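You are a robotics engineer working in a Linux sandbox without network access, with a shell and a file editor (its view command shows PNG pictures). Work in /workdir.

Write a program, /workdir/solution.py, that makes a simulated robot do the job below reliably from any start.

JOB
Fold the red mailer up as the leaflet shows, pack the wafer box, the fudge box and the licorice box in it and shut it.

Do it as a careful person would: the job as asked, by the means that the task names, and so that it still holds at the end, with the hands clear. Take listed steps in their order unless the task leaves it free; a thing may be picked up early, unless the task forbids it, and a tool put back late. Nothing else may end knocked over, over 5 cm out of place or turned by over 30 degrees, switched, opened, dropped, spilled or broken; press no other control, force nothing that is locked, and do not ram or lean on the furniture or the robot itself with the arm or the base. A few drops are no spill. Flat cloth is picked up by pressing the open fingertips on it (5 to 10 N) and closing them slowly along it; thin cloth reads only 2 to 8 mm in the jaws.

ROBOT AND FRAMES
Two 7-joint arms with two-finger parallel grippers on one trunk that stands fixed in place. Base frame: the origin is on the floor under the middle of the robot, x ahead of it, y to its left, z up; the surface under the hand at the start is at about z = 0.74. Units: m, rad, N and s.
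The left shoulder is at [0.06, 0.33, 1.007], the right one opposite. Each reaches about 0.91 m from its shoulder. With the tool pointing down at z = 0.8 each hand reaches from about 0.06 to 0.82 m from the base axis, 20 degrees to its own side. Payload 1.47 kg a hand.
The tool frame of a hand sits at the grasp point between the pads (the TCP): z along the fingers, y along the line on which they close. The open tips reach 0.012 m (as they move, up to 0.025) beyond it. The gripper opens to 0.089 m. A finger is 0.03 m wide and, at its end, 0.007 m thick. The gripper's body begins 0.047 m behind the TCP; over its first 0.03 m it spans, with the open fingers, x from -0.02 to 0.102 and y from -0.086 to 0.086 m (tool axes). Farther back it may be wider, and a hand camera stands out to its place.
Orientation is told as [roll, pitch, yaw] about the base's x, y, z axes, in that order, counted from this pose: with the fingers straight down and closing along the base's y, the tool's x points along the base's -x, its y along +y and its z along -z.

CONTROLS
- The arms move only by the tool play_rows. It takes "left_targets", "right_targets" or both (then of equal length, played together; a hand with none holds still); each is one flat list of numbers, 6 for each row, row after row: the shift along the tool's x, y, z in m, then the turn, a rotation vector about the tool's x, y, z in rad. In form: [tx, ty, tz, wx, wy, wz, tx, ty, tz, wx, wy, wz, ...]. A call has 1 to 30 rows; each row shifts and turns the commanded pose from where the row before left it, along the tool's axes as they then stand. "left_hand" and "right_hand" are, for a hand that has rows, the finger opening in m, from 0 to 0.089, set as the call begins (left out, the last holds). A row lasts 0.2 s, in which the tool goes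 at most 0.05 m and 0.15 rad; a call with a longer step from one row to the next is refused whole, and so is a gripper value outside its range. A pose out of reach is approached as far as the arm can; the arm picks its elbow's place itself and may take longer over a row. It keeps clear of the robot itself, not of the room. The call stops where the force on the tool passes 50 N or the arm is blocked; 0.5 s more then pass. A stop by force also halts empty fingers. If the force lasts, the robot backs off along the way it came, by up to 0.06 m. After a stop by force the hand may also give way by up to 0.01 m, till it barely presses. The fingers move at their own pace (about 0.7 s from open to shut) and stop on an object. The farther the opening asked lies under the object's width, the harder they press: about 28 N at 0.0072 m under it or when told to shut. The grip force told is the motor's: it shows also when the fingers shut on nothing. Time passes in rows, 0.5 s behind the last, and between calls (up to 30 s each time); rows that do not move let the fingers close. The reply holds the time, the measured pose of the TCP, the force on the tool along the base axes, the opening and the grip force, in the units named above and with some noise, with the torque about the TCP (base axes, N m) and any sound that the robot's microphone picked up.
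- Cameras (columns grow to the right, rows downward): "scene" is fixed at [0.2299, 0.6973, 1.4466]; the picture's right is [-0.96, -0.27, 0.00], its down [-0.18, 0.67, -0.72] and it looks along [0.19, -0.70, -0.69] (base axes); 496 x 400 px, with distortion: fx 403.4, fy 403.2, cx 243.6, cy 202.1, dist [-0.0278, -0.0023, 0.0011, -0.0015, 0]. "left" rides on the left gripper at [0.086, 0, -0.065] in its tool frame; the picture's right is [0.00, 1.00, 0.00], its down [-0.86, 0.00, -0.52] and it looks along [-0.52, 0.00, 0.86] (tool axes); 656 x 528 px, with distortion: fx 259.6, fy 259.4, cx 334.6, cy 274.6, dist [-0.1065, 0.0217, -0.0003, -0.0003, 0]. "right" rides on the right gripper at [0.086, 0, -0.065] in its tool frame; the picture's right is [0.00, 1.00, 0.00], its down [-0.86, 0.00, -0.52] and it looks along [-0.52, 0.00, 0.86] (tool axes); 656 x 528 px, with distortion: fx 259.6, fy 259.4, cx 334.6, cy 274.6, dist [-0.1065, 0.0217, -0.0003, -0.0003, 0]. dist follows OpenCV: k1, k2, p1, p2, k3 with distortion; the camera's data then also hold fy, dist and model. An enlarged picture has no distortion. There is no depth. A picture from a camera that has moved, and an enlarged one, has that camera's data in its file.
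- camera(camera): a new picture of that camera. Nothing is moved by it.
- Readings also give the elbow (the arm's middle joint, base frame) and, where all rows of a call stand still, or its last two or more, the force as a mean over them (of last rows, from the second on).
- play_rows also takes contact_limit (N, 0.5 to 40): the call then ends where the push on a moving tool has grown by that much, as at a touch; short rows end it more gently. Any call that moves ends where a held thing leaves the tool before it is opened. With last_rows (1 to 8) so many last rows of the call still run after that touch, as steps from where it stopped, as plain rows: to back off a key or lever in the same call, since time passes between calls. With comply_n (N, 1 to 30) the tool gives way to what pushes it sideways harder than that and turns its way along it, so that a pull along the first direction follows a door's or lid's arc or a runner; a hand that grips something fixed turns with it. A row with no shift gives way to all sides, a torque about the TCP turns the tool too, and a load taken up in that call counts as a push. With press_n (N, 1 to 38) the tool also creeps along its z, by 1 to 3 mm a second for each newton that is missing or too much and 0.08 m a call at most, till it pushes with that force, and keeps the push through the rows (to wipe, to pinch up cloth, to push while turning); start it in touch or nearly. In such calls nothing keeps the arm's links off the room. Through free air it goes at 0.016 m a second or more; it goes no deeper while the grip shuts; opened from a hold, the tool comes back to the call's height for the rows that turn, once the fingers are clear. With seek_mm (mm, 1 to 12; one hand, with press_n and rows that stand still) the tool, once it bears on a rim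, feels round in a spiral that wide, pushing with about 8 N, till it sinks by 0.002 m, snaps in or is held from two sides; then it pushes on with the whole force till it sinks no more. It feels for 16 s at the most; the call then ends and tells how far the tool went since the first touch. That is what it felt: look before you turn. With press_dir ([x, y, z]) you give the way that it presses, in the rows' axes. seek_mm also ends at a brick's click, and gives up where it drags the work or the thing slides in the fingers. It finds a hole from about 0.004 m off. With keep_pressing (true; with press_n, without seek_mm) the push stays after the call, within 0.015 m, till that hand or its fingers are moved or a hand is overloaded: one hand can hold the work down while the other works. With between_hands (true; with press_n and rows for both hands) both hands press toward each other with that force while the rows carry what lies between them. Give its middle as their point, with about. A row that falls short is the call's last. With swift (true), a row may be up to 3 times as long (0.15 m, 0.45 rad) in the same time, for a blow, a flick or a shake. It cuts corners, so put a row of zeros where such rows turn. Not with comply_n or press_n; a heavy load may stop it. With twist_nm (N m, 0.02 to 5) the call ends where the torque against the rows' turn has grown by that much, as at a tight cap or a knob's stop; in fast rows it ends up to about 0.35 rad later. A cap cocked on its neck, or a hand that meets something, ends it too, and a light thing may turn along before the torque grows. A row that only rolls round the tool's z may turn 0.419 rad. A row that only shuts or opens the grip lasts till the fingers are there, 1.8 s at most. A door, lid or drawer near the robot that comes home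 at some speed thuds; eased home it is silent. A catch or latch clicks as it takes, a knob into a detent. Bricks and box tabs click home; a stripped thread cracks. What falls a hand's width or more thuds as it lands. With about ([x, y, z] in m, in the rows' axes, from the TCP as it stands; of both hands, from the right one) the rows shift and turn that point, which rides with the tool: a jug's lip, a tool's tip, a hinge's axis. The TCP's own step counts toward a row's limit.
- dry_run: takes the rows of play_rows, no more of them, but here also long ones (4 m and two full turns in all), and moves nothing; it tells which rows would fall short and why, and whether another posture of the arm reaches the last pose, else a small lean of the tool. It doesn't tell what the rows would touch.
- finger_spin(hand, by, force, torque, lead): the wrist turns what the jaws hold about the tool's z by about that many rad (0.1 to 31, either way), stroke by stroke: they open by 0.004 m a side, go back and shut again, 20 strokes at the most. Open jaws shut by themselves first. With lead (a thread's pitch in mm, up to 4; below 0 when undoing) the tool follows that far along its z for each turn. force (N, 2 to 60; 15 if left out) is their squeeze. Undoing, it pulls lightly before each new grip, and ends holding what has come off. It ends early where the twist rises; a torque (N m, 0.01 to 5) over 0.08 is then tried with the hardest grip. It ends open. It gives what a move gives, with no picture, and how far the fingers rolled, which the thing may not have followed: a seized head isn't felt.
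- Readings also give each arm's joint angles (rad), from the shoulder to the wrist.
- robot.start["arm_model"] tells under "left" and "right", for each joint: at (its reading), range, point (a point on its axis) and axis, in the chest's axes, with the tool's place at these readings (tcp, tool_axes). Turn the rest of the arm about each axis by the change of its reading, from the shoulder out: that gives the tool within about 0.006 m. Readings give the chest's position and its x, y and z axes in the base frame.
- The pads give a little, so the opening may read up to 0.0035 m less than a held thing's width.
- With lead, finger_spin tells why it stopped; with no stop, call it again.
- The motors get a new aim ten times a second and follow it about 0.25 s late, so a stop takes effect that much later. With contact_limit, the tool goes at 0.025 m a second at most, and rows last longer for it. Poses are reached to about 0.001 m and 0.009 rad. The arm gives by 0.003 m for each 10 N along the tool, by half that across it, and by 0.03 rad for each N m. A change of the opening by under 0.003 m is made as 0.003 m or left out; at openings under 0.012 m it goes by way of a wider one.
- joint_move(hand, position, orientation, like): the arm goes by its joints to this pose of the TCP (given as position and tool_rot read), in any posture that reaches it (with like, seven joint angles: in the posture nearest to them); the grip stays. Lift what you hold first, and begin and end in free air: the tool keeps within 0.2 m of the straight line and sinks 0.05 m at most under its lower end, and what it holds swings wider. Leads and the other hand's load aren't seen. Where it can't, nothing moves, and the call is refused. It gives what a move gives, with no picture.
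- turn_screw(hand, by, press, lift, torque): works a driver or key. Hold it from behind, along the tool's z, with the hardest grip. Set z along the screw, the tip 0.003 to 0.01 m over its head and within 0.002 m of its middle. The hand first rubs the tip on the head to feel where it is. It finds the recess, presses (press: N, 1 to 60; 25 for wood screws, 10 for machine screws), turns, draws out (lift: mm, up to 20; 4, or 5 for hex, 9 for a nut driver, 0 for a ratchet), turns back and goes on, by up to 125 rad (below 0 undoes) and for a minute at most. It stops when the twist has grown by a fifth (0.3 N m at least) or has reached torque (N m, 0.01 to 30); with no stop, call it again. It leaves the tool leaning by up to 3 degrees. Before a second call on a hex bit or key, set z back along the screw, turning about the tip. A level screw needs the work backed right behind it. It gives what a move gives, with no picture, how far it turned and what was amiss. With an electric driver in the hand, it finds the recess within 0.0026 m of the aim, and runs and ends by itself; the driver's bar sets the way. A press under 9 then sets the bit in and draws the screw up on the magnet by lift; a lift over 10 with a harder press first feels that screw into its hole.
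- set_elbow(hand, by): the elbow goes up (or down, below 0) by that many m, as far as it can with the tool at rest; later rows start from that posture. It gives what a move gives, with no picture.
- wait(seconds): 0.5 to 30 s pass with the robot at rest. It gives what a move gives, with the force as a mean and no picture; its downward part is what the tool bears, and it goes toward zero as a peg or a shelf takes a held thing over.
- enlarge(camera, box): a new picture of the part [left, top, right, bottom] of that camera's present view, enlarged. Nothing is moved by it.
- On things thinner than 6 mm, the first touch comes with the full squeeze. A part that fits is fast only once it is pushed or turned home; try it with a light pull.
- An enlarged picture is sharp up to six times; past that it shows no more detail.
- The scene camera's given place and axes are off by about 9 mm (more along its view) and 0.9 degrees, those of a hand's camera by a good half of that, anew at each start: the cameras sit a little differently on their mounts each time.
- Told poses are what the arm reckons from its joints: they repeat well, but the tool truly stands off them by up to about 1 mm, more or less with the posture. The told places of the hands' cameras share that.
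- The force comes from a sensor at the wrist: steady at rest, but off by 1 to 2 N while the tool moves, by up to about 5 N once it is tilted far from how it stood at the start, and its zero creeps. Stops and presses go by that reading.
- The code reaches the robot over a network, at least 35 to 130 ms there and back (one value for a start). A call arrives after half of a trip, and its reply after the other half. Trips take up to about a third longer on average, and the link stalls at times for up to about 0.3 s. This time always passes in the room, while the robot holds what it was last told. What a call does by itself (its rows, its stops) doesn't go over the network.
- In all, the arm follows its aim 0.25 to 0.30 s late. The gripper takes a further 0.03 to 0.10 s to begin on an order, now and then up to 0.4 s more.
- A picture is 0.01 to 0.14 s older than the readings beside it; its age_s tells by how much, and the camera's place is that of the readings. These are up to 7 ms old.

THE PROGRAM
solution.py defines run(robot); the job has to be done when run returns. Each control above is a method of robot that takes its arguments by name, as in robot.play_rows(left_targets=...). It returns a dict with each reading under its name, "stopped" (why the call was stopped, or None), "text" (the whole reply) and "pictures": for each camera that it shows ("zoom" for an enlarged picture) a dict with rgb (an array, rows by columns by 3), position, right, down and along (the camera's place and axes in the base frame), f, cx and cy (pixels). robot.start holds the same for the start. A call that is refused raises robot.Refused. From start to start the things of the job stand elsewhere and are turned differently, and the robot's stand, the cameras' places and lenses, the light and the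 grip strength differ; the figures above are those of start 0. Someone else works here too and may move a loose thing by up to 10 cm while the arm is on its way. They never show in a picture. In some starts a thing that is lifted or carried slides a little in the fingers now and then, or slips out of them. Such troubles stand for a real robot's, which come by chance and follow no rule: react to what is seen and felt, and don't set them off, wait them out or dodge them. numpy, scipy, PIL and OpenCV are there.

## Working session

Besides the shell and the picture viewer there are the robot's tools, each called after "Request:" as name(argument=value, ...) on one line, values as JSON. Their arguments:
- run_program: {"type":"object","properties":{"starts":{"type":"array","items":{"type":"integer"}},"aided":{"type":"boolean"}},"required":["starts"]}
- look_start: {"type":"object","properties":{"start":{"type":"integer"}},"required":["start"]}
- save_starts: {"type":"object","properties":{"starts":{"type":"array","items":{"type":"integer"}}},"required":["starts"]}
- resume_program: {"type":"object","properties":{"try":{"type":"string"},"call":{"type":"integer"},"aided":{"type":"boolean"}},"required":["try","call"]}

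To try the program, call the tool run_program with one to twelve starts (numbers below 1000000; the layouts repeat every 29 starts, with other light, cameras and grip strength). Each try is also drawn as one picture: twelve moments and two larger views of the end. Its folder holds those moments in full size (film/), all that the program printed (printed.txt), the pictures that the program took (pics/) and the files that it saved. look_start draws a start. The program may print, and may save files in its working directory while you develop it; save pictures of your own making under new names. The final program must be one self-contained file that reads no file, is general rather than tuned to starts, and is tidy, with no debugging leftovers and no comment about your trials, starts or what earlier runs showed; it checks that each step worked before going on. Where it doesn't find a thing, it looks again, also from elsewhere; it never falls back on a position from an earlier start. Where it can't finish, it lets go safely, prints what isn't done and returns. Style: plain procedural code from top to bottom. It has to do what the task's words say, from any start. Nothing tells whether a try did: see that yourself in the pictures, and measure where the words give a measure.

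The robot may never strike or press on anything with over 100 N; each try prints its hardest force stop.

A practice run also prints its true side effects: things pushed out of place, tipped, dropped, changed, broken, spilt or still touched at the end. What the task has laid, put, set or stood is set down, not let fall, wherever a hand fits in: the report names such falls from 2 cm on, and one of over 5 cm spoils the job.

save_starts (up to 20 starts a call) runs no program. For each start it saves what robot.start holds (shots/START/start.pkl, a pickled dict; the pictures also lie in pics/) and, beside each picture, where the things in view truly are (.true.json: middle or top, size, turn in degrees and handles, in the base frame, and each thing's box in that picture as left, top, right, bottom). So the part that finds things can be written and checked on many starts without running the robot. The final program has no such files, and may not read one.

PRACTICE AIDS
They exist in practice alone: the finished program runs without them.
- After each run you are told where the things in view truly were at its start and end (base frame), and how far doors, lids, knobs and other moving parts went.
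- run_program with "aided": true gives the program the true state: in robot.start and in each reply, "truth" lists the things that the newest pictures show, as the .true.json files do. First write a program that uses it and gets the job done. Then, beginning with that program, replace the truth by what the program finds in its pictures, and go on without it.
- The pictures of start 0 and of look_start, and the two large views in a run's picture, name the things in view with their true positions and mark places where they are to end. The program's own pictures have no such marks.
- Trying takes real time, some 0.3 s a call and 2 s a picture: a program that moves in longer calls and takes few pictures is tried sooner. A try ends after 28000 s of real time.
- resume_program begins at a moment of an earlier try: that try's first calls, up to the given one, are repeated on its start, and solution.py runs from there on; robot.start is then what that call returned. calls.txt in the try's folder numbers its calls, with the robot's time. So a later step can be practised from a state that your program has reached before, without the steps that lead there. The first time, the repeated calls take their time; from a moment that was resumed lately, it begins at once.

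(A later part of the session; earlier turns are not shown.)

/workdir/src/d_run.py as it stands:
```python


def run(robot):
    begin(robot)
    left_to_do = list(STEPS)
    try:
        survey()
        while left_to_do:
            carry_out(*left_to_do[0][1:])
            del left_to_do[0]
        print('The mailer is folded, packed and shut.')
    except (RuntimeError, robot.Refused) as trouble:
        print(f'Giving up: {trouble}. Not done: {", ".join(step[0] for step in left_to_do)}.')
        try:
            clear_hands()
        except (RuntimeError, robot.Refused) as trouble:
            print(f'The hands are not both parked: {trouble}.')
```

```bash
cd /workdir && cat build.sh final.sh && wc -l src/*.py && cat src/e1.py src/dev.py
```

```text
#!/bin/bash
cd /workdir; cat src/a_core.py src/b_*.py src/c_steps.py src/dev.py e1.py > solution.py; python3 -c "import ast;ast.parse(open('solution.py').read())"
#!/bin/bash
# builds the final program: no overlay, no notes
cd /workdir; cat src/a_core.py src/b_*.py src/c_steps.py src/d_run.py | grep -v "^ *note(" | grep -v "S\['debug'\]" | sed -E "s/D\.get\('cycles', (.*)\):$/\1:/" > solution.py; python3 -c "import ast;ast.parse(open('solution.py').read())"; grep -n "note\|debug\|D\.\|D\[" solution.py; wc -l solution.py
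  333 src/a_core.py
   59 src/b_model.py
  158 src/b_vision.py
  182 src/b_world.py
  490 src/c_steps.py
   17 src/d_run.py
   85 src/dev.py
 1324 total


# ================= DEV OVERLAY =================
import pickle, json, types, traceback
np.set_printoptions(precision=1, suppress=True, linewidth=200)
ARM={"left": {"at": [0.49777, -0.05655, 0.04625, 1.9724, 0.00297, 1.22592, -2.5981], "range": [[-3.05433, 3.05433], [-2.02458, 2.05949], [-3.05433, 3.05433], [-0.05236, 3.15905], [-3.05433, 3.05433], [-1.65806, 3.10669], [-3.05433, 3.05433]], "point": [[0.06, 0.33, 0.0], [0.06, 0.33, 0.0], [0.0454, 0.3379, 0.2925], [0.0903, 0.3108, 0.2955], [0.3886, 0.1305, 0.2526], [0.3886, 0.1305, 0.2526], [0.4536, 0.0912, 0.1556]], "axis": [[0.0, 0.0, -1.0], [0.4775, 0.8786, 0.0], [0.0497, -0.027, -0.9984], [0.5175, 0.8557, 0.0026], [-0.8057, 0.4863, 0.3382], [0.5167, 0.8562, -0.0001], [0.0002, 0.0, 1.0]], "tcp": [0.4536, 0.0912, 0.0058], "tool_axes": [[-1.0, -0.0005, 0.0002], [-0.0005, 1.0, 0.0], [-0.0002, 0.0, -1.0]]}, "right": {"at": [-1.12277, -0.62116, 0.96325, 2.1478, 0.50475, 1.40639, 2.78991], "range": [[-3.05433, 3.05433], [-2.02458, 2.05949], [-3.05433, 3.05433], [-0.05236, 3.15905], [-3.05433, 3.05433], [-1.65806, 3.10669], [-3.05433, 3.05433]], "point": [[0.06, -0.33, 0.0], [0.06, -0.33, 0.0], [-0.0139, -0.1763, 0.2383], [0.0355, -0.1796, 0.2557], [0.3762, -0.2642, 0.266], [0.3762, -0.2642, 0.266], [0.4474, -0.2904, 0.1689]], "axis": [[0.0, 0.0, 1.0], [0.9013, 0.4332, 0.0], [-0.2521, 0.5245, 0.8132], [0.2253, 0.8491, -0.4778], [0.9262, -0.3388, -0.1652], [0.3434, 0.9392, -0.001], [-0.0018, -0.0004, -1.0]], "tcp": [0.4471, -0.2904, 0.0191], "tool_axes": [[-1.0, -0.0012, 0.0018], [-0.0012, 1.0, -0.0004], [-0.0018, -0.0004, -1.0]]}}
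EDGE=[.19,.395,.335,.25,.24,.395,.395,.285,.39,.195,.38,.39,.285,.23,.39,.385,.30,.21,.295,.205,.245,.23,.285,.21,.295,.26,.375,.39,.40]
LAY=[[318, 139], [559, 110], [526, 63], [413, 24], [410, 77], [539, 146], [560, 141], [467, 112], [559, 191], [354, 171], [554, 108], [503, 151], [510, 27], [440, 136], [582, 86], [502, 178], [475, 156], [306, 197], [448, 173], [353, 152], [392, 153], [356, 216], [447, 102], [366, 168], [433, 155], [461, 172], [557, 37], [524, 153], [605, 130]]
D={'log':[],'T':{},'pics':0,'seen':set()}
TN={'front wall':'front','back wall':'back','lid':'lid','tuck flap':'tuck'}
for _h in SIDE: TN.update({_h+' front ear':_h+' front ear',_h+' back ear':_h+' back ear',_h+' lid wing':_h+' wing',_h+' outer wall':_h+' outer',_h+' wall top':_h+' top',_h+' inner wall':_h+' inner'})
short=lambda k:''.join(w[0] for w in k.split()) if ' ' in k else k
def wrap_robot(robot):
    def make(n):
        def f(**k):
            try: r=getattr(robot,n)(**k)
            except robot.Refused as e:
                if str(e)[:60] not in D['seen']: print('  [%d] refused'%len(D['log']),str(e)[:200])
                D['seen'].add(str(e)[:60]); raise
            T={t['name'].replace('red mailer ',''):t for t in r.get('truth',[])}; D['T'].update(T); D['now']=T
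            D['log'].append((n,k,{a:b for a,b in r.items() if a not in('pictures',)},{c:{a:b for a,b in p.items() if a!='rgb'} for c,p in r.get('pictures',{}).items()},D.get('tag')))
            for nm,t in T.items():
                if nm.endswith(' box') or nm in('red mailer','treat board'):
                    c=np.array([*np.array(t['centre'])*1000,t['yaw']]); o=D.setdefault('pos',{}).get(nm)
                    if o is not None and np.abs(c-o)[:3].max()>15 and not(nm=='red mailer' and ('press_n' in k or max(c[2],o[2])>746)) and not (nm.endswith(' box') and (S['taken from'] is not None or len(D['log'])>450)): print('  [%d] JUMP %s %s->%s'%(len(D['log']),nm,o,c))
                    D['pos'][nm]=c
            for l in r['text'].split('\n'):
                if n in('camera','enlarge') or l.startswith(('stops so far','t: ','left_','right_','chest ','left joints allow','right joints allow','hardest press')) or 'left the tool' in l or 'as much as was asked' in l: continue
                print('  [%d] %s'%(len(D['log']),l[:170]))
            return r
        return f
    st=dict(robot.start)
    if 'left_position' not in st: st=robot.wait(seconds=0.5)
    st.setdefault('arm_model',ARM)
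    D['T'].update({t['name'].replace('red mailer ',''):t for t in st.get('truth',[])})
    return types.SimpleNamespace(start=st,Refused=robot.Refused,**{n:make(n) for n in('play_rows','joint_move','wait','camera','enlarge')})
def true_place(T=None):
    T=T or D['T']; m=T['red mailer']; c=np.array(m['centre'])*1000; a=wrap(m['yaw']+90); num=den=0
    for k,(u,v) in {'front wall':(-51.5,0),'back wall':(51.5,0),'left outer wall':(0,93.4),'right outer wall':(0,-93.4)}.items():
        if k in T:
            d=turn(z=-a)@(np.array(T[k]['pivot'])*1000-c)
            if np.hypot(d[0]-u,d[1]-v)<3: num+=u*d[1]-v*d[0]; den+=u*u+v*v
    return np.array([c[0],c[1],a+np.degrees(num/(den+12000))])
def true_fold(T=None): return {TN[k]:t['now'] for k,t in (T or D['T']).items() if k in TN and 'now' in t}
def true_boxes(): return {n:np.array([*(np.array(D['T'][n+' box']['centre'])*1000-TABLE),D['T'][n+' box']['yaw']]) for n in BOXES if n+' box' in D['T']}
def true_look(hand,*a,**k):
    import sys
    D['tag']=sys._getframe(1).f_code.co_name+':'+sys._getframe(2).f_code.co_name
    for c in D.get('cams',lambda h:[h])(hand): S['robot'].camera(camera=c)
    if 'red mailer' not in D['now']: S['robot'].camera(camera='scene')
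    D['tag']=None
    S['held at']={h:measured(h)[0] for h in SIDE}
    old=S['place']; S['place']=true_place(); S['fold'].update(true_fold()); S['boxes']=true_boxes()
    if np.hypot(*(S['place']-old)[:2])>6 or abs(S['place'][2]-old[2])>2.5: print('  moved',S['place']-old,'->',S['place'])
def note(tag,hand=None):
    if tag.split()[0] in D.get('mute',()): return
    if tag.startswith('box '):
        t=D['T'].get(tag.split()[1]+' box'); print(' ',len(D['log']),tag[4:],'true',to_mailer((np.array(t['centre'])*1000-TABLE,DOWN))[0],t['yaw']%180); return
    F=true_fold(); last=D.setdefault('lastfold',{}); ch=' '.join('%s=%.0f'%(short(k),v) for k,v in F.items() if abs(v-last.get(k,0))>2.5); last.update({k:v for k,v in F.items() if abs(v-last.get(k,0))>2.5})
    d=true_place()-S['place']
    print('%d %s:'%(len(D['log']),tag),*(('F',force(hand).round(0),'w%.0f'%opening(hand)) if hand else ()),ch,d if np.abs(d).max()>2.5 else '')
def dev_run(robot,job):
    try:
        begin(wrap_robot(robot))
        if 0:
            S['place']=true_place(); k=int(np.argmin(np.linalg.norm(np.array(LAY)-S['place'][:2],axis=1))); S['table']=(EDGE[k]*1000,EDGE[k]*1000+450); S['boxes']=true_boxes(); S['fold'].update(true_fold())
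        job()
    except Exception as e:
        print('FAILED',repr(e),[f.name+':%d'%f.lineno for f in traceback.extract_tb(e.__traceback__)][1:])
    pickle.dump(D['log'],open('log.pkl','wb'))

def _watch(f,getc):
    def g(*a):
        import sys
        creases=getc(a); D['tag']=sys._getframe(1).f_code.co_name+':'+sys._getframe(2).f_code.co_name; tag=D['tag']
        try: return f(*a)
        finally:
            D['tag']=None
            if 'red mailer' in D['T']:
                e=S['place']-true_place(); F=true_fold(); c=' '.join('%s=%.0f/%.0f'%(short(k),S['fold'][k],F.get(k,-99)) for k in creases)
                bad=(np.abs(e).max()>3.5 or abs(e[2])>1.5) and S['fold']['floor']<5 or S['debug'][2]<45 or S['debug'][3]>0.2
                if bad: print('  [%d] look %s err %s %s'%(len(D['log']),tag,e,S['debug']))
                if c: print(' ',len(D['log']),c,end='')
    return g
look=_watch(look,lambda a:a[1:]); look_round=_watch(look_round,lambda a:list(a[0]))cat: src/e1.py: No such file or directory
```

```bash
cd /workdir && cat src/a_core.py src/b_model.py
```

```text
"""Fold the red mailer, pack the three boxes into it and shut it.

Lengths are in mm and angles in degrees, except in calls to the robot. World frame: the base
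frame with z counted from the table top. Mailer frame: origin in the middle of the mailer's
floor, u toward the lid, v to the left, z up. A pose is a pair (position, rotation matrix).
"""
import cv2
import numpy as np
from scipy.spatial.transform import Rotation

LEFT, RIGHT = 'left', 'right'
SIDE = {LEFT: 1, RIGHT: -1}
OTHER = {LEFT: RIGHT, RIGHT: LEFT}
CAMERAS = ('scene', LEFT, RIGHT)
TABLE = np.array([0.0, 0.0, 740.0])
DOWN = np.diag([-1.0, 1.0, -1.0])
FINGER_EDGE = 15.4
RIGHT_LIMIT = -460

S = {}


# ---------------------------------------------------------------- poses

def cos(angle):
    return np.cos(np.radians(angle))


def sin(angle):
    return np.sin(np.radians(angle))


def wrap(angle, period=360):
    return (angle + period / 2) % period - period / 2


def turn(x=0.0, y=0.0, z=0.0):
    return Rotation.from_rotvec([x, y, z], degrees=True).as_matrix()


def turn_between(first, second):
    return Rotation.from_matrix(first.T @ second).as_rotvec()


def aim(yaw, lean_u=0, lean_v=0):
    """Hand pointing down, its camera toward -u at yaw 0, its wrist leaning toward u and v."""
    return turn(-lean_v, lean_u) @ turn(z=yaw) @ DOWN


def fingertip(opening=0, edge=0):
    """The middle of the fingertips in the tool frame, or with edge=1 their edge on the camera's side."""
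    return np.array([edge * FINGER_EDGE, 0, np.interp(opening, [0, 20, 50, 65, 89], [24.2, 25.2, 22.8, 19.7, 12])])


def tip_at(u, v, z, rotation, opening=0, edge=0):
    return np.array([u, v, z]) - rotation @ fingertip(opening, edge), rotation


def edge_at(yaw, out, across, z, lean):
    """The shut fingers' edge, `out` from the mailer's middle in the direction `yaw` and facing it."""
    return tip_at(*turn(z=yaw) @ [out, across, z], turn(z=yaw) @ aim(0, lean), edge=1)


def carried(place, pose):
    """A pose given in the frame that lies at place = (x, y, yaw)."""
    rotation = turn(z=place[2])
    return rotation @ pose[0] + [place[0], place[1], 0], rotation @ pose[1]


def to_world(pose):
    return carried(S['place'], pose)


def to_mailer(pose):
    x, y, yaw = S['place']
    return turn(z=-yaw) @ (pose[0] - [x, y, 0]), turn(z=-yaw) @ pose[1]


def measured(hand):
    reading = S['reading']
    rotation = Rotation.from_euler('xyz', reading[hand + '_tool_rot']).as_matrix() @ DOWN
    return np.array(reading[hand + '_position']) * 1000 - TABLE, rotation


def tip_now(hand, edge=0):
    position, rotation = to_mailer(measured(hand))
    return position + rotation @ fingertip(0, edge)


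def shifted(hand, du=0, dv=0, dz=0):
    position, rotation = to_mailer(S['target'][hand])
    return position + [du, dv, dz], rotation


def force(hand):
    return turn(z=-S['place'][2]) @ S['reading'][hand + '_ft_force']


def opening(hand):
    return S['reading'][hand + '_gripper_width'] * 1000


def subdivide(start, path, step, angle=0.12):
    poses = []
    for end in path:
        shift, rotation = end[0] - start[0], turn_between(start[1], end[1])
        count = int(max(1, np.ceil(np.linalg.norm(shift) / step), np.ceil(np.linalg.norm(rotation) / angle)))
        for part in np.arange(1, count + 1) / count:
            poses.append((start[0] + part * shift, start[1] @ Rotation.from_rotvec(part * rotation).as_matrix()))
        start = end
    return poses


# ---------------------------------------------------------------- arm postures

def arm_chain(hand, joints):
    """Joint points, joint axes, TCP and tool rotation for each row of joint angles."""
    model = S['arm_model'][hand]
    rotation = np.tile(np.eye(3), (len(joints), 1, 1))
    origin = np.tile(S['chest'], (len(joints), 1))
    points, axes = [], []
    for k in range(7):
        point, axis = 1000 * np.array(model['point'][k]), np.array(model['axis'][k])
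        points.append(origin + rotation @ point)
        axes.append(rotation @ axis)
        step = Rotation.from_rotvec(np.outer(joints[:, k] - model['at'][k], axis)).as_matrix()
        origin = origin + np.einsum('nij,nj->ni', rotation, point - step @ point)
        rotation = rotation @ step
    tcp = origin + rotation @ (1000 * np.array(model['tcp']))
    return np.stack(points, 1), np.stack(axes, 1), tcp, rotation @ np.transpose(model['tool_axes'])


def follow(hand, joints, pose, steps, free=(1, 1, 1, 1, 1, 1, 1)):
    """Joint angles near the given ones that reach the pose, and by how much they miss it."""
    for _ in range(steps):
        points, axes, tcp, tool = arm_chain(hand, joints)
        error = np.hstack([pose[0] - tcp, 300 * Rotation.from_matrix(pose[1] @ tool.transpose(0, 2, 1)).as_rotvec()])
        jacobian = np.dstack([np.cross(axes, tcp[:, None] - points), 300 * axes]) * np.array(free)[:, None]
        square = jacobian.transpose(0, 2, 1) @ jacobian + 200 * np.eye(6)
        change = (jacobian @ np.linalg.solve(square, error[..., None]))[..., 0]
        joints = joints + change / np.maximum(1, np.abs(change).max(1, keepdims=True) / 0.3)
    return joints, np.linalg.norm(error, axis=1)


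def posture_margin(hand, joints):
    """How far (rad) each posture stays from joint stops, full stretch, the body, the other arm and the right wall."""
    low, high = np.transpose(S['arm_model'][hand]['range'])
    points, axes, _, _ = arm_chain(hand, joints)
    other = arm_chain(OTHER[hand], np.array([S['reading'][OTHER[hand] + '_joint angles']]))[0][0]
    other = np.concatenate([np.linspace(other[3], other[4], 8), np.linspace(other[4], other[6], 3)])
    forearm = np.linspace(points[:, 3], points[:, 4], 6, axis=1)[:, :5]
    apart = np.linalg.norm(forearm[:, :, None] - other, axis=3).min((1, 2))
    margins = [2 * (joints - low).min(1), 2 * (high - joints).min(1), joints[:, 3] - 0.4, 3.1 - joints[:, 3],
               2.6 - joints[:, 5], (points[:, 3, 2] - 300) / 200, (SIDE[hand] * points[:, 3, 1] - 20) / 200,
               (apart - 175) / 100]
    if hand == RIGHT:
        bulge = points[:, 3, 1] - 125 * np.abs(axes[:, 3, 1]) - 45
        margins.append((np.minimum(bulge, points[:, 4, 1] - 90) - RIGHT_LIMIT) / 100 + 0.2)
    return np.min(margins, axis=0)


def best_posture(hand, path):
    """The joint angles at the start of a path (world frame) from which the arm follows it best."""
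    wrist = path[0][0] - 247 * path[0][1][:, 2] - arm_chain(hand, np.zeros((1, 7)))[0][0, 0]
    heading = -SIDE[hand] * np.arctan2(wrist[1], wrist[0])
    start = np.array([[heading - 0.6 * elbow, 0.2, elbow, 2.0, roll, 0.9, spin]
                      for elbow in np.linspace(-1.5, 1.5, 11) for roll in (-1.2, 0, 1.2) for spin in (-2, 0, 2)])
    start, _ = follow(hand, start, path[0], 50, free=(1, 1, 0, 1, 1, 1, 1))
    start[:, ::2] = wrap(start[:, ::2], 2 * np.pi)
    joints, margin, travel = start, np.full(len(start), 0.7), 0
    for pose in path[:1] + subdivide(path[0], path[1:], 40, 0.2):
        before = joints
        joints, miss = follow(hand, joints, pose, 4)
        margin = np.minimum(margin, posture_margin(hand, joints) - miss / 10)
        travel = np.maximum(travel, np.abs(joints - before).max(1))
    best = np.argmax(margin - 0.08 * np.abs(start[:, 2]) - 0.5 * travel)
    return start[best], margin[best]


# ---------------------------------------------------------------- moving

def record(reading, hand):
    """Keep the reply to a move of this hand, and check that what was held is held still."""
    pressing = OTHER[hand] + '_still pressing with'
    before, S['reading'] = S['reading'], reading
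    if pressing in before and pressing not in reading:
        raise RuntimeError('the holding hand gave way')
    if S['taken from'] is not None and reading['right_gripper_force'] < 1.2:
        S['taken from'] = None
        raise RuntimeError('the box slipped out of the fingers')


def play(hand, poses, **options):
    rows, last = [], S['target'][hand]
    for pose in poses:
        rows += [*last[1].T @ (pose[0] - last[0]) / 1000, *turn_between(last[1], pose[1])]
        last = pose
    record(S['robot'].play_rows(**{hand + '_targets': [float(x) for x in rows]}, **options), hand)
    S['target'][hand] = measured(hand) if S['reading']['stopped'] or 'press_n' in options else last
    S['clicks'] += 'click' in S['reading']['text']
    return S['reading']['stopped']


def move(hand, path, step=30, grip=None, slack=15, **options):
    """Move along poses given in the mailer frame. True if a contact limit ended the move."""
    if grip is not None:
        options[hand + '_hand'] = grip / 1000
    poses = subdivide(S['target'][hand], [to_world(pose) for pose in path], step)
    while poses:
        stopped = play(hand, poses[:30], **options)
        position, rotation = measured(hand)
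        if stopped and 'left the tool' in stopped:
            gaps = [np.linalg.norm(p - position) + 200 * np.linalg.norm(turn_between(r, rotation)) for p, r in poses[:30]]
            poses = [(position, rotation)] * 6 * ('press_n' in options) + subdivide((position, rotation), poses[int(np.argmin(gaps)):], step)
        elif stopped and 'contact_limit' in options:
            return True
        elif stopped or np.linalg.norm(position - S['target'][hand][0]) > slack:
            S['target'][hand] = position, rotation
            raise RuntimeError(f'the {hand} hand did not get where it was sent ({stopped or "fell short"})')
        else:
            poses = poses[30:]
    return False


def touch(hand, pose, limit, step=2):
    return move(hand, [pose], step=step, contact_limit=limit)


def set_grip(hand, width, rows=4):
    move(hand, [shifted(hand)] * rows, grip=width, slack=40)


def wait(seconds):
    S['reading'] = S['robot'].wait(seconds=seconds)


def joint_move(hand, pose, joints):
    low, high = np.transpose(S['arm_model'][hand]['range'])
    try:
        reading = S['robot'].joint_move(
            hand=hand, position=[float(x) for x in (pose[0] + TABLE) / 1000],
            orientation=[float(x) for x in Rotation.from_matrix(pose[1] @ DOWN).as_euler('xyz')],
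            like=[float(x) for x in np.clip(joints, low, high)])
    except S['robot'].Refused:
        return False
    record(reading, hand)
    S['target'][hand] = measured(hand)
    return np.linalg.norm(S['target'][hand][0] - pose[0]) < 15


def swing_to(hand, path):
    """Go by the joints to the first pose of the path, in the posture that suits all of it.

    Where the hand would swing down or toward the other arm, it goes in stages that keep it from that.
    """
    path, outward = [to_world(pose) for pose in path], np.array([0, SIDE[hand], 1])
    joints, _ = best_posture(hand, path)
    for extra in (0, 20, 80):
        stages = np.linspace(S['reading'][hand + '_joint angles'], joints, 6)[1:-1]
        line = np.linspace(measured(hand)[0], path[0][0], 6)[1:-1] + [0, 0, extra]
        positions, rotations = arm_chain(hand, stages)[2:]
        strays = np.maximum((line - positions) * outward, 0)
        if extra or strays.max() > 45:
            for stage, position, rotation in zip(stages, positions + strays * outward, rotations):
                joint_move(hand, (position, rotation), stage)
        if joint_move(hand, path[0], joints):
            return
    raise RuntimeError(f'the {hand} arm found no way to its next place')


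def raised(pose, height):
    return np.array([pose[0][0], pose[0][1], max(pose[0][2], height)]), pose[1]


def travel_height():
    """TCP height at which a hand passes over the mailer as it now stands."""
    return max(panel[:, 2].max() for panel in panel_outlines(S['fold']).values()) + 90


def rise(hand, height=None):
    """Go straight up. A press that was kept ends on the way and leaves the hand a little short."""
    S['target'][hand] = measured(hand)
    move(hand, [raised(shifted(hand), height or travel_height())], slack=60)
    S['target'][hand] = measured(hand)


def approach(hand, path, grip=0):
    """Come over the start of the path, look where the mailer lies now, and go down to it."""
    height, before = travel_height(), S['place'].copy()
    rise(hand)
    swing_to(hand, [raised(path[0], height)] + path + [raised(path[-1], height)])
    look(hand)
    if np.linalg.norm((S['place'] - before) / (25, 25, 8)) > 1:
        raise RuntimeError('the mailer had moved')
    move(hand, [raised(path[0], height), path[0]], grip=grip)


def withdraw(hand):
    """Lift the hand clear and park it on its own side, its camera on the mailer and its fingers out of the view."""
    sg = SIDE[hand]
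    parked = np.array([440, 150 + 290 * sg, 300]), aim(-90 * sg, 0, 15 * sg)
    if np.linalg.norm(measured(hand)[0] - parked[0]) > 5:
        rise(hand)
        swing_to(hand, [to_mailer(parked)])
    if opening(hand) < 85:
        set_grip(hand, 88)


def press_down(hand, newtons, brace=0):
    """Press on what lies under the fingers; slanted toward the shoulder, as the arm yields outward."""
    position, rotation = S['target'][hand]
    inward = (arm_chain(hand, np.zeros((1, 7)))[0][0, 0] - position) * [1, 1, 0]
    way = 0.2 * inward / np.linalg.norm(inward) + [0, 0, -1]
    rows = [(position, rotation)] * 8 + [to_world(shifted(hand, du=brace))] * 4 * (brace != 0)
    play(hand, rows, press_n=newtons, keep_pressing=True, press_dir=[float(x) for x in rotation.T @ way / np.linalg.norm(way)])


def pin(hand, u, v, rotation, spread=0, z=3, newtons=26, brace=0, then=()):
    """Hold the mailer down with the fingertips at this point of it."""
    z += FINGER_EDGE * abs(rotation[2, 0]) + (4.7 + spread / 2) * abs(rotation[2, 1])
    path = [tip_at(u, v, z + height, rotation, spread) for height in (50, 6, -6)]
    approach(hand, path + [carried(place, path[1]) for place in then], grip=spread)
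    move(hand, path[1:2])
    if not touch(hand, path[2], 4):
        raise RuntimeError('the mailer was not under the holding hand')
    press_down(hand, newtons, brace)
    S['held at'][hand], S['fold']['floor'] = measured(hand)[0], 0


def keep_up(holder):
    """The mailer goes along with the hand that holds it when that yields."""
    S['place'][:2] += (measured(holder)[0] - S['held at'][holder])[:2]
    S['held at'][holder] = measured(holder)[0]


# ---------------------------------------------------------------- the mailer's shape

def panels():
    """name: (parent, point on the crease, crease direction, outline in the flat blank)."""
    whole = lambda half: half + [(u, -v) for u, v in half[::-1]]
    table = {'floor': (None, (51.5, 0), (0, 1), whole([(-51.5, 93.4), (51.5, 93.4)])),
             'front': ('floor', (-51.5, 0), (0, 1), whole([(-51.5, 89.9), (-114, 89.9)])),
             'back': ('floor', (51.5, 0), (0, -1), whole([(51.5, 89.9), (114.6, 89.9)])),
             'lid': ('back', (114.6, 0), (0, -1), whole([(114.6, 82.1), (214.5, 82.1)])),
             'tuck': ('lid', (214.5, 0), (0, -1), whole([(214.5, 77), (254, 77), (265, 71), (270.5, 59)]))}
    ear = [(55, 89.9), (55, 134), (58, 137), (96, 137), (110.5, 112), (112, 89.9)]
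    for hand, sg in SIDE.items():
        for name, parent, crease, outline in (
                ('back ear', 'back', 89.9, ear),
                ('front ear', 'front', 89.9, [(-u, v) for u, v in ear]),
                ('wing', 'lid', 82.1, [(115.5, 82.1), (122.5, 100), (138, 120), (160.5, 136), (188.5, 136), (207, 82.1)]),
                ('outer', 'floor', 93.4, [(-53, 93.4), (53, 93.4), (53, 156.4), (-53, 156.4)]),
                ('top', f'{hand} outer', 156.4, [(-48.8, 156.4), (48.8, 156.4), (48.8, 163.2), (-48.8, 163.2)]),
                ('inner', f'{hand} top', 163.2, [(-48.8, 163.2), (48.8, 163.2), (45.5, 223.8), (-45.5, 223.8)])):
            table[f'{hand} {name}'] = parent, (0, sg * crease), (sg, 0), [(u, sg * v) for u, v in outline]
    return table


def rim_points(outline):
    """Every 5 mm round a panel: the point on both faces, one a little farther on, and the panel's middle."""
    corners, points = np.array(outline, float), []
    for start, end in zip(corners, np.roll(corners, -1, 0)):
        length = np.linalg.norm(end - start)
        for distance in np.arange(2.5, length - 1, 5):
            here, ahead = (start + (end - start) * d / length for d in (distance, distance + 1))
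            points += [[*here, -1.5], [*here, 1.5], [*ahead, 0], [*corners.mean(0), 0]]
    return np.array(points)


def face_points(outline):
    grid = [(u, v) for u in range(-110, 280, 20) for v in range(-220, 221, 20)]
    return np.array([[u, v, 0] for u, v in grid if cv2.pointPolygonTest(np.float32(outline), (u, v), False) > 0])


PANELS = panels()
FACE = {name: face_points(panel[3]) for name, panel in PANELS.items()}
CORNERS = {name: np.array([[u, v, z] for u, v in panel[3] for z in (-1.5, 1.5)]) for name, panel in PANELS.items()}
RIM = {name: rim_points(panel[3]) for name, panel in PANELS.items()}


def panel_frames(fold):
    frames = {None: (np.eye(3), np.array([0, 0, 1.5]))}
    for name, (parent, point, axis, _) in PANELS.items():
        rotation, origin = frames[parent]
        bend, point = turn(*fold[name] * np.array(axis)), np.array([*point, 0])
        frames[name] = rotation @ bend, origin + rotation @ (point - bend @ point)
    return frames


def panel_outlines(fold):
    frames = panel_frames(fold)
    return {name: np.array(PANELS[name][3]) @ frames[name][0][:, :2].T + frames[name][1] for name in PANELS}
```

```bash
cd /workdir && cat src/b_vision.py src/b_world.py
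```

```text
# ---------------------------------------------------------------- pictures

def prepare(camera, picture):
    """An undistorted picture with its camera, and which of its pixels are red card and which are wood."""
    lens = np.array([[picture['f'], 0, picture['cx']], [0, picture.get('fy', picture['f']), picture['cy']], [0, 0, 1]])
    rgb = cv2.undistort(np.ascontiguousarray(picture['rgb']), lens, np.array(picture.get('dist', np.zeros(5)), float))
    rgb = cv2.GaussianBlur(rgb.astype(np.float32), (0, 0), 0.8)
    red, green, blue = rgb.transpose(2, 0, 1)
    redness, yellowness = (red - green) / (red + green + 12), (green - blue) / (green + blue + 12)
    card = (redness > 0.29) & (yellowness < 0.22)
    wood = (redness > 0.03) & (redness < 0.25) & (yellowness > 0.1) & (red > 45)
    bare = cv2.morphologyEx(wood.astype(np.uint8), cv2.MORPH_OPEN, np.ones((5, 5)))
    return dict(camera=camera, lens=lens, rgb=rgb, card=card, wood=wood, contrast=red - 1.6 * green, vote=card - 1.5 * bare,
                position=np.array(picture['position']) * 1000 - TABLE,
                axes=np.array([picture['right'], picture['down'], picture['along']]))


def take(camera):
    return prepare(camera, S['robot'].camera(camera=camera)['pictures'][camera])


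def project(shot, points, mount=None):
    """Pixels of world points. `mount` is how the camera sits off its told place: shift and turn."""
    mount = S['mount'][shot['camera']] if mount is None else mount
    seen = ((points - shot['position']) @ shot['axes'].T - mount[:3]) @ turn(*mount[3:])
    return np.clip((seen / np.maximum(seen[..., 2:], 5)) @ shot['lens'][:2].T, -8000, 8000)


def pixel_values(image, pixels):
    flat = pixels.reshape(-1, 2)
    columns, rows = np.round(flat).astype(int).T
    inside = (columns >= 0) & (rows >= 0) & (columns < image.shape[1]) & (rows < image.shape[0])
    values = np.zeros((len(flat),) + image.shape[2:], image.dtype)
    values[inside] = image[rows[inside], columns[inside]]
    return values.reshape(pixels.shape[:-1] + image.shape[2:])


def on_panels(points, place, fold):
    """World positions of points that are given per panel, in the flat blank."""
    frames = panel_frames(fold)
    local = np.concatenate([part @ frames[name][0].T + frames[name][1] for name, part in points.items()])
    return local @ turn(z=place[2]).T + [place[0], place[1], 0]


def silhouette(shot, place, fold):
    mask = np.zeros(shot['card'].shape, np.uint8)
    corners = project(shot, on_panels(CORNERS, place, fold))
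    for panel in np.split(corners, np.cumsum([len(part) for part in CORNERS.values()])[:-1]):
        cv2.fillConvexPoly(mask, cv2.convexHull((16 * panel).astype(np.int32)), 1, shift=4)
    return mask


def outline_matches(shot, place, fold, radius):
    """Model points on the mailer's silhouette, with the picture's edge found across from each."""
    points = on_panels(RIM, place, fold).reshape(-1, 4, 3)
    pixels, sight = project(shot, points), shot['position'] - points[:, 0]
    facing = np.sum((points[:, 1] - points[:, 0]) * sight, 1) / np.linalg.norm(sight, axis=1) / 3
    along = pixels[:, 2] - (pixels[:, 0] + pixels[:, 1]) / 2
    normal = along[:, ::-1] * [1, -1] / np.maximum(np.linalg.norm(along, axis=1, keepdims=True), 1e-6)
    normal *= np.where(np.sum(normal * ((pixels[:, 0] + pixels[:, 1]) / 2 - pixels[:, 3]), 1) < 0, -1, 1)[:, None]
    face = (np.sum(normal * (pixels[:, 1] - pixels[:, 0]), 1) > 0).astype(int)
    point = pixels[np.arange(len(face)), face]
    mask = silhouette(shot, place, fold)
    free = pixel_values(mask, point + 1.5 * normal) + pixel_values(mask, point + 4 * normal) == 0
    index = np.flatnonzero(free & (np.abs(facing) > 0.2))
    if not len(index):
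        return index, np.zeros((0, 2)), np.zeros((0, 2))
    point, normal = point[index], normal[index]
    steps = np.arange(-radius - 2, radius + 2.5, 0.5)
    line = (point[:, None] + steps[:, None] * normal[:, None]).astype(np.float32)
    profile = cv2.remap(shot['contrast'], line, None, cv2.INTER_LINEAR)
    fall = (profile[:, :-4] - profile[:, 4:]) * pixel_values(shot['card'], line[:, 2:-2] - 2.5 * normal[:, None])
    fall = fall * pixel_values(shot['wood'], line[:, 2:-2] + 3 * normal[:, None])
    peak = np.argmax(fall[:, 2:-2] * (1 - 0.3 * np.abs(steps[4:-4]) / radius), 1) + 2
    near = peak[:, None] + np.arange(-2, 3)
    weight = np.maximum(np.take_along_axis(profile[:, :-4] - profile[:, 4:], near, 1), 1e-3) ** 2
    offset = np.sum(weight * steps[near + 2], 1) / weight.sum(1)
    good = fall[np.arange(len(peak)), peak] > 12
    return (4 * index + face[index])[good], normal[good], (point + offset[:, None] * normal)[good]


def refine(shots, place, fold, slack, cameras=()):
    """Fit the place, the creases in `slack` (name: leeway) and the named cameras' mounts to the outline.

    Gives the place, the folds and, for each picture, how many points of the outline fit it to a pixel.
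    """
    def unpack(x):
        mounts = dict(S['mount'], **dict(zip(cameras, x[3 + len(slack):].reshape(-1, 6))))
        return x[:3], dict(fold, **dict(zip(slack, x[3:]))), mounts

    def misses(x):
        place, fold, mounts = unpack(x)
        points = on_panels(RIM, place, fold)
        return [np.sum(normal * (project(shot, points[index], mounts[shot['camera']]) - edge), 1)
                for shot, (index, normal, edge) in zip(shots, matches)]
    prior = np.concatenate([place, [fold[name] for name in slack], np.zeros(6 * len(cameras))])
    leeway = np.concatenate([[2, 2, 0.8], list(slack.values()), np.tile([8, 8, 10, 0.7, 0.7, 0.7], len(cameras))])
    x = np.concatenate([prior[:3 + len(slack)]] + [S['mount'][camera] for camera in cameras])
    for radius in (14, 14, 14, 8, 8, 5, 3, 3):
        place, bent, S['mount'] = unpack(x)
        matches = [outline_matches(shot, place, bent, radius) for shot in shots]
        for _ in range(2):
            miss = np.concatenate(misses(x))
            jacobian = np.stack([(np.concatenate(misses(x + 0.05 * unit)) - miss) / 0.05 for unit in np.eye(len(x))], 1)
            weight, spread = 0.1 / (1 + (4 * miss / radius) ** 2), np.maximum(leeway, 1.5 * np.abs(x - prior))
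            information = jacobian.T @ (weight[:, None] * jacobian) + np.diag(spread ** -2.0)
            x = x - np.linalg.solve(information, jacobian.T @ (weight * miss) + (x - prior) / spread ** 2)
    place, bent, S['mount'] = unpack(x)
    return place, bent, [np.sum(np.abs(miss) < 1) for miss in misses(x)]


def agreement(shots, place, fold):
    """How well a shape explains the pictures: the red that it covers counts for it and the wood against it."""
    return sum(np.sum(silhouette(shot, place, fold) * shot['vote']) / max(shot['card'].sum(), 3000) for shot in shots)


def search(shots, fold, xs, ys, yaws):
    """The place on this grid at which the most of the mailer falls on red and the least on wood."""
    spots = np.array([[x, y, 0] for x in xs for y in ys])
    scores = [sum(pixel_values(shot['vote'], project(shot, spots[:, None] + on_panels(FACE, (0, 0, yaw), fold))).sum(1)
                  for shot in shots) for yaw in yaws]
    k, spot = np.unravel_index(np.argmax(scores), np.shape(scores))
    return np.array([*spots[spot, :2], yaws[k]])


def fit_mailer(shots, place, creases):
    """Place and folds that fit the pictures, from this place on; the named creases may have changed a lot.

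    With its back wall half up, the mailer may have rocked over onto its lid.
    """
    rocked = [dict(S['fold'], floor=tilt) for tilt in (0, S['fold']['back'] * (10 < S['fold']['back'] < 65))]
    fold = max(rocked, key=lambda fold: agreement(shots, place, fold))
    slack = {name: 5 for name, outline in panel_outlines(fold).items() if outline[:, 2].max() > 4}
    if creases:
        place = refine(shots, place, fold, slack)[0]
    for name in creases:
        fold[name] = max([fold[name], *range(0, 124, 4)],
                         key=lambda a: agreement(shots, place, dict(fold, **{name: a})) - 2e-4 * abs(a - S['fold'][name]))
    return refine(shots, place, fold, dict(slack, **dict.fromkeys(creases, 12)))


def locate(shots, creases):
    """Take the mailer's place and folds from these pictures. False if they do not show it well."""
    fits = [fit_mailer(shots, S['place'], creases)]
    x, y, yaw = S['place']
    guess = search(shots, S['fold'], x + np.arange(-143, 144, 13), y + np.arange(-143, 144, 13), yaw + np.arange(-40, 41, 5))
    if np.linalg.norm((guess - fits[0][0]) / (10, 10, 4)) > 1:
        fits.append(fit_mailer(shots, guess, creases))
    scores = [agreement(shots, place, fold) + sum(fitting) / 3000 for place, fold, fitting in fits]
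    place, fold, fitting = fits[int(scores[-1] > scores[0] + 0.03)]
    votes = np.concatenate([shot['vote'][silhouette(shot, place, fold) > 0] for shot in shots])
    S['debug'] = len(fits), np.round(scores, 2).tolist(), int(sum(fitting)), round(float(np.sum(votes < 0) / (np.sum(votes > 0) + 1)), 2)
    if sum(fitting) < 25 or np.sum(votes < 0) > 0.35 * np.sum(votes > 0):
        return False
    S['place'], S['fold'] = place, fold
    return True


# ---------------------------------------------------------------- the boxes and the table

BOXES = {'licorice': dict(size=(60, 40, 18), tint=(-0.56, 0.2)),
         'fudge': dict(size=(70, 44, 20), tint=(-0.08, 0.8)),
         'wafer': dict(size=(95, 44, 18), tint=(-0.52, -0.63))}


def from_above(shot, image, xs, ys, z=0):
    """The image laid out on a level plane: a row for each y and a column for each x."""
    return pixel_values(image, project(shot, np.stack(np.broadcast_arrays(xs, ys[:, None], z), -1)))


def box_votes(shot, name):
    """Where a picture has this box's own colour, and how much more each pixel is like its print than like other things."""
    logs = np.log(shot['rgb'] + 6)
    tints = logs[..., :2] - logs[..., 1:]
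    tints = tints - np.median(tints[shot['wood']], axis=0)
    white, table, board = np.array([(-0.16, -0.32), (0, 0), (-0.03, 0.18)])
    off = lambda tint: np.linalg.norm((tints - tint) * (2.5, 1), axis=2)
    blend = lambda tint: np.clip((tints - white) @ (tint - white) / np.sum((tint - white) ** 2), 0, 1.3)
    off_print = {key: off(white + blend(box['tint'])[..., None] * (box['tint'] - white)) for key, box in BOXES.items()}
    off_rest = np.min([off(table), off(board)] + [off_print[key] + 0.15 for key in BOXES], axis=0)
    likeness = np.clip((off_rest - off_print[name]) / 0.1 + 0.15, -0.3, 1)
    likeness[shot['card'] | (shot['rgb'][..., 0] < 60) & (blend(BOXES[name]['tint']) < 0.3)] = -0.3
    return (np.linalg.norm(tints - BOXES[name]['tint'], axis=2) < 0.35) & ~shot['card'], likeness


def box_mask(shot, box):
    """A box is given as its middle, its yaw and its length, width and height as it lies."""
    corners = np.array([[u, v, z] for u in (-0.5, 0.5) for v in (-0.5, 0.5) for z in (-0.5, 0.5)]) * box[4:]
    outline = cv2.convexHull((16 * project(shot, corners @ turn(z=box[3]).T + box[:3])).astype(np.int32))
    return cv2.fillConvexPoly(np.zeros(shot['card'].shape, np.uint8), outline, 1, shift=4) > 0


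def by_mailer(box):
    """The u and v of a box, and whether that is inside the mailer's walls."""
    u, v, _ = to_mailer((box[:3], DOWN))[0]
    return np.array([u, v]), abs(u) < 52 and abs(v) < 90


def find_box(shots, name, on_edge=False):
    """A box that lies on the board, the table, the mailer's floor or another box; None if the pictures do not show it."""
    votes = [box_votes(shot, name) for shot in shots]
    xs, ys = np.arange(S['table'][0], 950, 4), np.arange(-560, 500, 4)
    seen = [cv2.blur(from_above(shot, own.astype(np.float32), xs, ys, 22), (11, 11)) for shot, (own, _) in zip(shots, votes)]
    row, column = np.unravel_index(np.argmax(sum(seen)), seen[0].shape)
    views = [(shot, likeness) for shot, (_, likeness), share in zip(shots, votes, seen) if share[row, column] > 0.15]
    if not views:
        return None
    score = lambda box: sum(likeness[box_mask(shot, box)].sum() for shot, likeness in views)
    x, y, (length, width, height) = xs[column], ys[row], BOXES[name]['size']
    floors = {3: 1, 23: 1} if by_mailer(np.array([x, y, 0]))[1] else {9: 1, 0: 0.97, 28: 0.94}
    sizes = {(length, width, height): 1, (length, height, width): 0.9 * on_edge, (width, height, length): 0.85 * on_edge}
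    fits = []
    for floor, size in [(floor, size) for floor in floors for size in sizes if sizes[size]]:
        box = max((np.array([x + dx, y + dy, floor + size[2] / 2, yaw, *size])
                   for yaw in range(0, 180, 15) for dx in (-9, 0, 9) for dy in (-9, 0, 9)), key=score)
        for step in (6, 6, 4, 4, 2, 2, 2, 1, 1, 1, 0.5, 0.5):
            for way in np.eye(7)[[0, 1, 3]]:
                box = max((box, box + step * way, box - step * way), key=score)
        fits.append((score(box) * floors[floor] * sizes[size], box))
    best, box = max(fits, key=lambda fit: fit[0])
    return box if best > 0.3 * sum(box_mask(shot, box).sum() for shot, _ in views) else None


def crowded(shot, box):
    """Whether a picture from above shows another box where a finger has to go beside this one."""
    strips = [[along, side * (box[5] / 2 + out), 0] for along in range(-20, 21, 4) for side in (-1, 1) for out in range(9, 28, 3)]
    pixels = project(shot, np.array(strips) @ turn(z=box[3]).T + [box[0], box[1], 25])
    return max(np.mean(pixel_values(box_votes(shot, name)[1], pixels) > 0.5) for name in BOXES) > 0.07


def table_limits(shots):
    """The x of the table's near edge, and of the nearest thing that stands behind the mailer."""
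    xs, ys = np.arange(60, 1000, 3), np.arange(-300, 500, 6)
    contrast, blocked = np.zeros(len(xs)), 0
    for shot in shots:
        colours, wood = from_above(shot, shot['rgb'], xs, ys), from_above(shot, shot['wood'], xs, ys)
        change = np.linalg.norm(np.roll(np.log(colours + 6), -2, 1) - np.roll(np.log(colours + 6), 2, 1), axis=2)
        mailer = from_above(shot, silhouette(shot, S['place'], S['fold']), xs, ys) > 0
        usable = np.roll(wood, -2, 1) & np.roll((colours[..., 0] > 0) & ~mailer, 6, 1)
        contrast += np.tanh([3 * np.median(change[rows, k]) if rows.sum() > 25 else 0 for k, rows in enumerate(usable.T)]) ** 2
        blocked = blocked + np.where(wood | mailer, -1, colours[..., 0] > 45)
    blocked = cv2.erode((blocked > 0).astype(np.uint8), np.ones((5, 5)))[(ys > 60) & (ys < 340)].any(0)
    behind = xs[blocked & (xs > S['place'][0] + 100)]
    return xs[np.argmax(contrast * (xs < S['place'][0] - 40))], np.min(behind, initial=1000) - 6


# ---------------------------------------------------------------- looking

def look(hand, *creases):
    """See where the mailer lies and how the named creases stand, with every camera that has a view."""
    shots = [take(camera) for camera in CAMERAS if camera in ('scene', hand) or measured(camera)[0][2] > 230]
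    S['held at'] = {side: measured(side)[0] for side in SIDE}
    if not locate(shots, creases):
        raise RuntimeError('the mailer was lost from sight')
    return shots


def look_round(creases):
    """Look with both hands parked. If that does not show the mailer, look from elsewhere and doubt every crease."""
    shots = [take(camera) for camera in CAMERAS]
    for hand, yaw in ((LEFT, 20), (RIGHT, -20), (LEFT, -60), (None, 0)):
        if locate(shots, creases):
            return
        if hand:
            swing_to(hand, [to_mailer(viewpoint(S['place'], yaw, 20, 470))])
            shots, creases = shots + [take(hand)], [name for name in PANELS if name != 'floor']
            withdraw(hand)
    raise RuntimeError('the mailer was not found again')


def ear_angle(shot, name):
    """The angle of an ear that is folded in: its top edge shows as a striped line on red. Else that of one that is not."""
    card = shot['card'].astype(np.uint8)
    stripe = cv2.dilate(cv2.morphologyEx(card, cv2.MORPH_BLACKHAT, np.ones((11, 11))), np.ones((3, 3)))
    edge = {name: np.linspace([*PANELS[name][3][4], 0], [*PANELS[name][3][5], 0], 12)}
    edge[name] = np.concatenate([edge[name], np.linspace([*PANELS[name][3][3], 0], [*PANELS[name][3][4], 0], 12)])
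    shares = {angle: pixel_values(stripe, project(shot, on_panels(edge, S['place'], dict(S['fold'], **{name: angle})))).mean()
              for angle in range(60, 125, 3)}
    S['debug'] = max(shares.values())
    return max(shares, key=shares.get) if max(shares.values()) > 0.45 else -10


def viewpoint(target, yaw, tilt, distance):
    """The hand's pose (world frame) in which its camera looks at this x and y of the table, tilted toward `yaw`."""
    rotation = turn(z=yaw) @ aim(0, 31 - tilt)
    return np.array([target[0], target[1], 0]) - rotation @ (distance * np.array([-0.52, 0, 0.86]) + [86, 0, -65]), rotation


def seek_box(name):
    """Look straight down on a box: where it was last, else in the mailer and here and there on the table."""
    near = S['table'][0]
    spots = [S['place'][:2], (near + 150, -100), (near + 150, -300), (near + 330, -220)]
    spots[:0] = [S['boxes'][name][:2]] if name in S['boxes'] else []
    for _ in range(8):
        if not spots:
            break
        spot = spots.pop(0)
        pose = max((viewpoint(spot, yaw, 0, 390) for yaw in (180, -90, 0)), key=lambda pose: best_posture(RIGHT, [pose])[1])
        rise(RIGHT)
        swing_to(RIGHT, [to_mailer(pose)])
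        shot = take(RIGHT)
        box = find_box([shot], name, on_edge=True)
        if box is not None:
            S['boxes'][name] = box
            if np.linalg.norm(box[:2] - spot) < 35:
                return shot
            spots.insert(0, box[:2])
    raise RuntimeError(f'the {name} box was not seen')


def survey():
    """Find the flat mailer, look at it from all sides to learn how the cameras sit, and find the other things."""
    shots = [prepare(camera, picture) for camera, picture in S['robot'].start['pictures'].items()]
    for _ in range(4):
        place = search(shots, S['fold'], np.arange(200, 800, 20), np.arange(-200, 450, 20), np.arange(-180, 180, 8))
        S['mount'] = {camera: np.zeros(6) for camera in CAMERAS}
        S['place'], _, fitting = refine(shots, place, S['fold'], {}, CAMERAS)
        middle, views, overviews = to_world(([60, 0, 0], DOWN))[0], [], []
        for hand in (LEFT, RIGHT) if sum(fitting) > 200 else ():
            withdraw(OTHER[hand])
            poses = [viewpoint(middle, SIDE[hand] * yaw, tilt, distance) for yaw, tilt, distance in (
                (20, 25, 310), (-90, 25, 330), (180, 35, 280), (90, 30, 300), (-40, 45, 390), (-80, 45, 390))]
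            poses = [pose for pose in poses if np.linalg.norm((pose[0] - measured(OTHER[hand])[0])[:2]) > 190]
            for pose in [pose for pose in poses if best_posture(hand, [pose])[1] > 0.2][:4]:
                swing_to(hand, [to_mailer(pose)])
                views.append(take(hand))
                overviews += [take('scene')] if hand == LEFT else []
        withdraw(RIGHT)
        withdraw(LEFT)
        overview = max(overviews + [take('scene')], key=lambda shot: shot['card'].sum())
        shots = [overview, take(LEFT), take(RIGHT)]
        S['place'], _, fitting = refine(shots + views, S['place'], S['fold'], {}, CAMERAS)
        if views and min(fitting[1:]) > 60:
            S['table'] = table_limits(views + shots)
            boxes = {name: find_box(views[-2:] + shots, name) for name in BOXES}
            S['boxes'] = {name: box for name, box in boxes.items() if box is not None}
            return
    raise RuntimeError('the flat mailer was not found')
```

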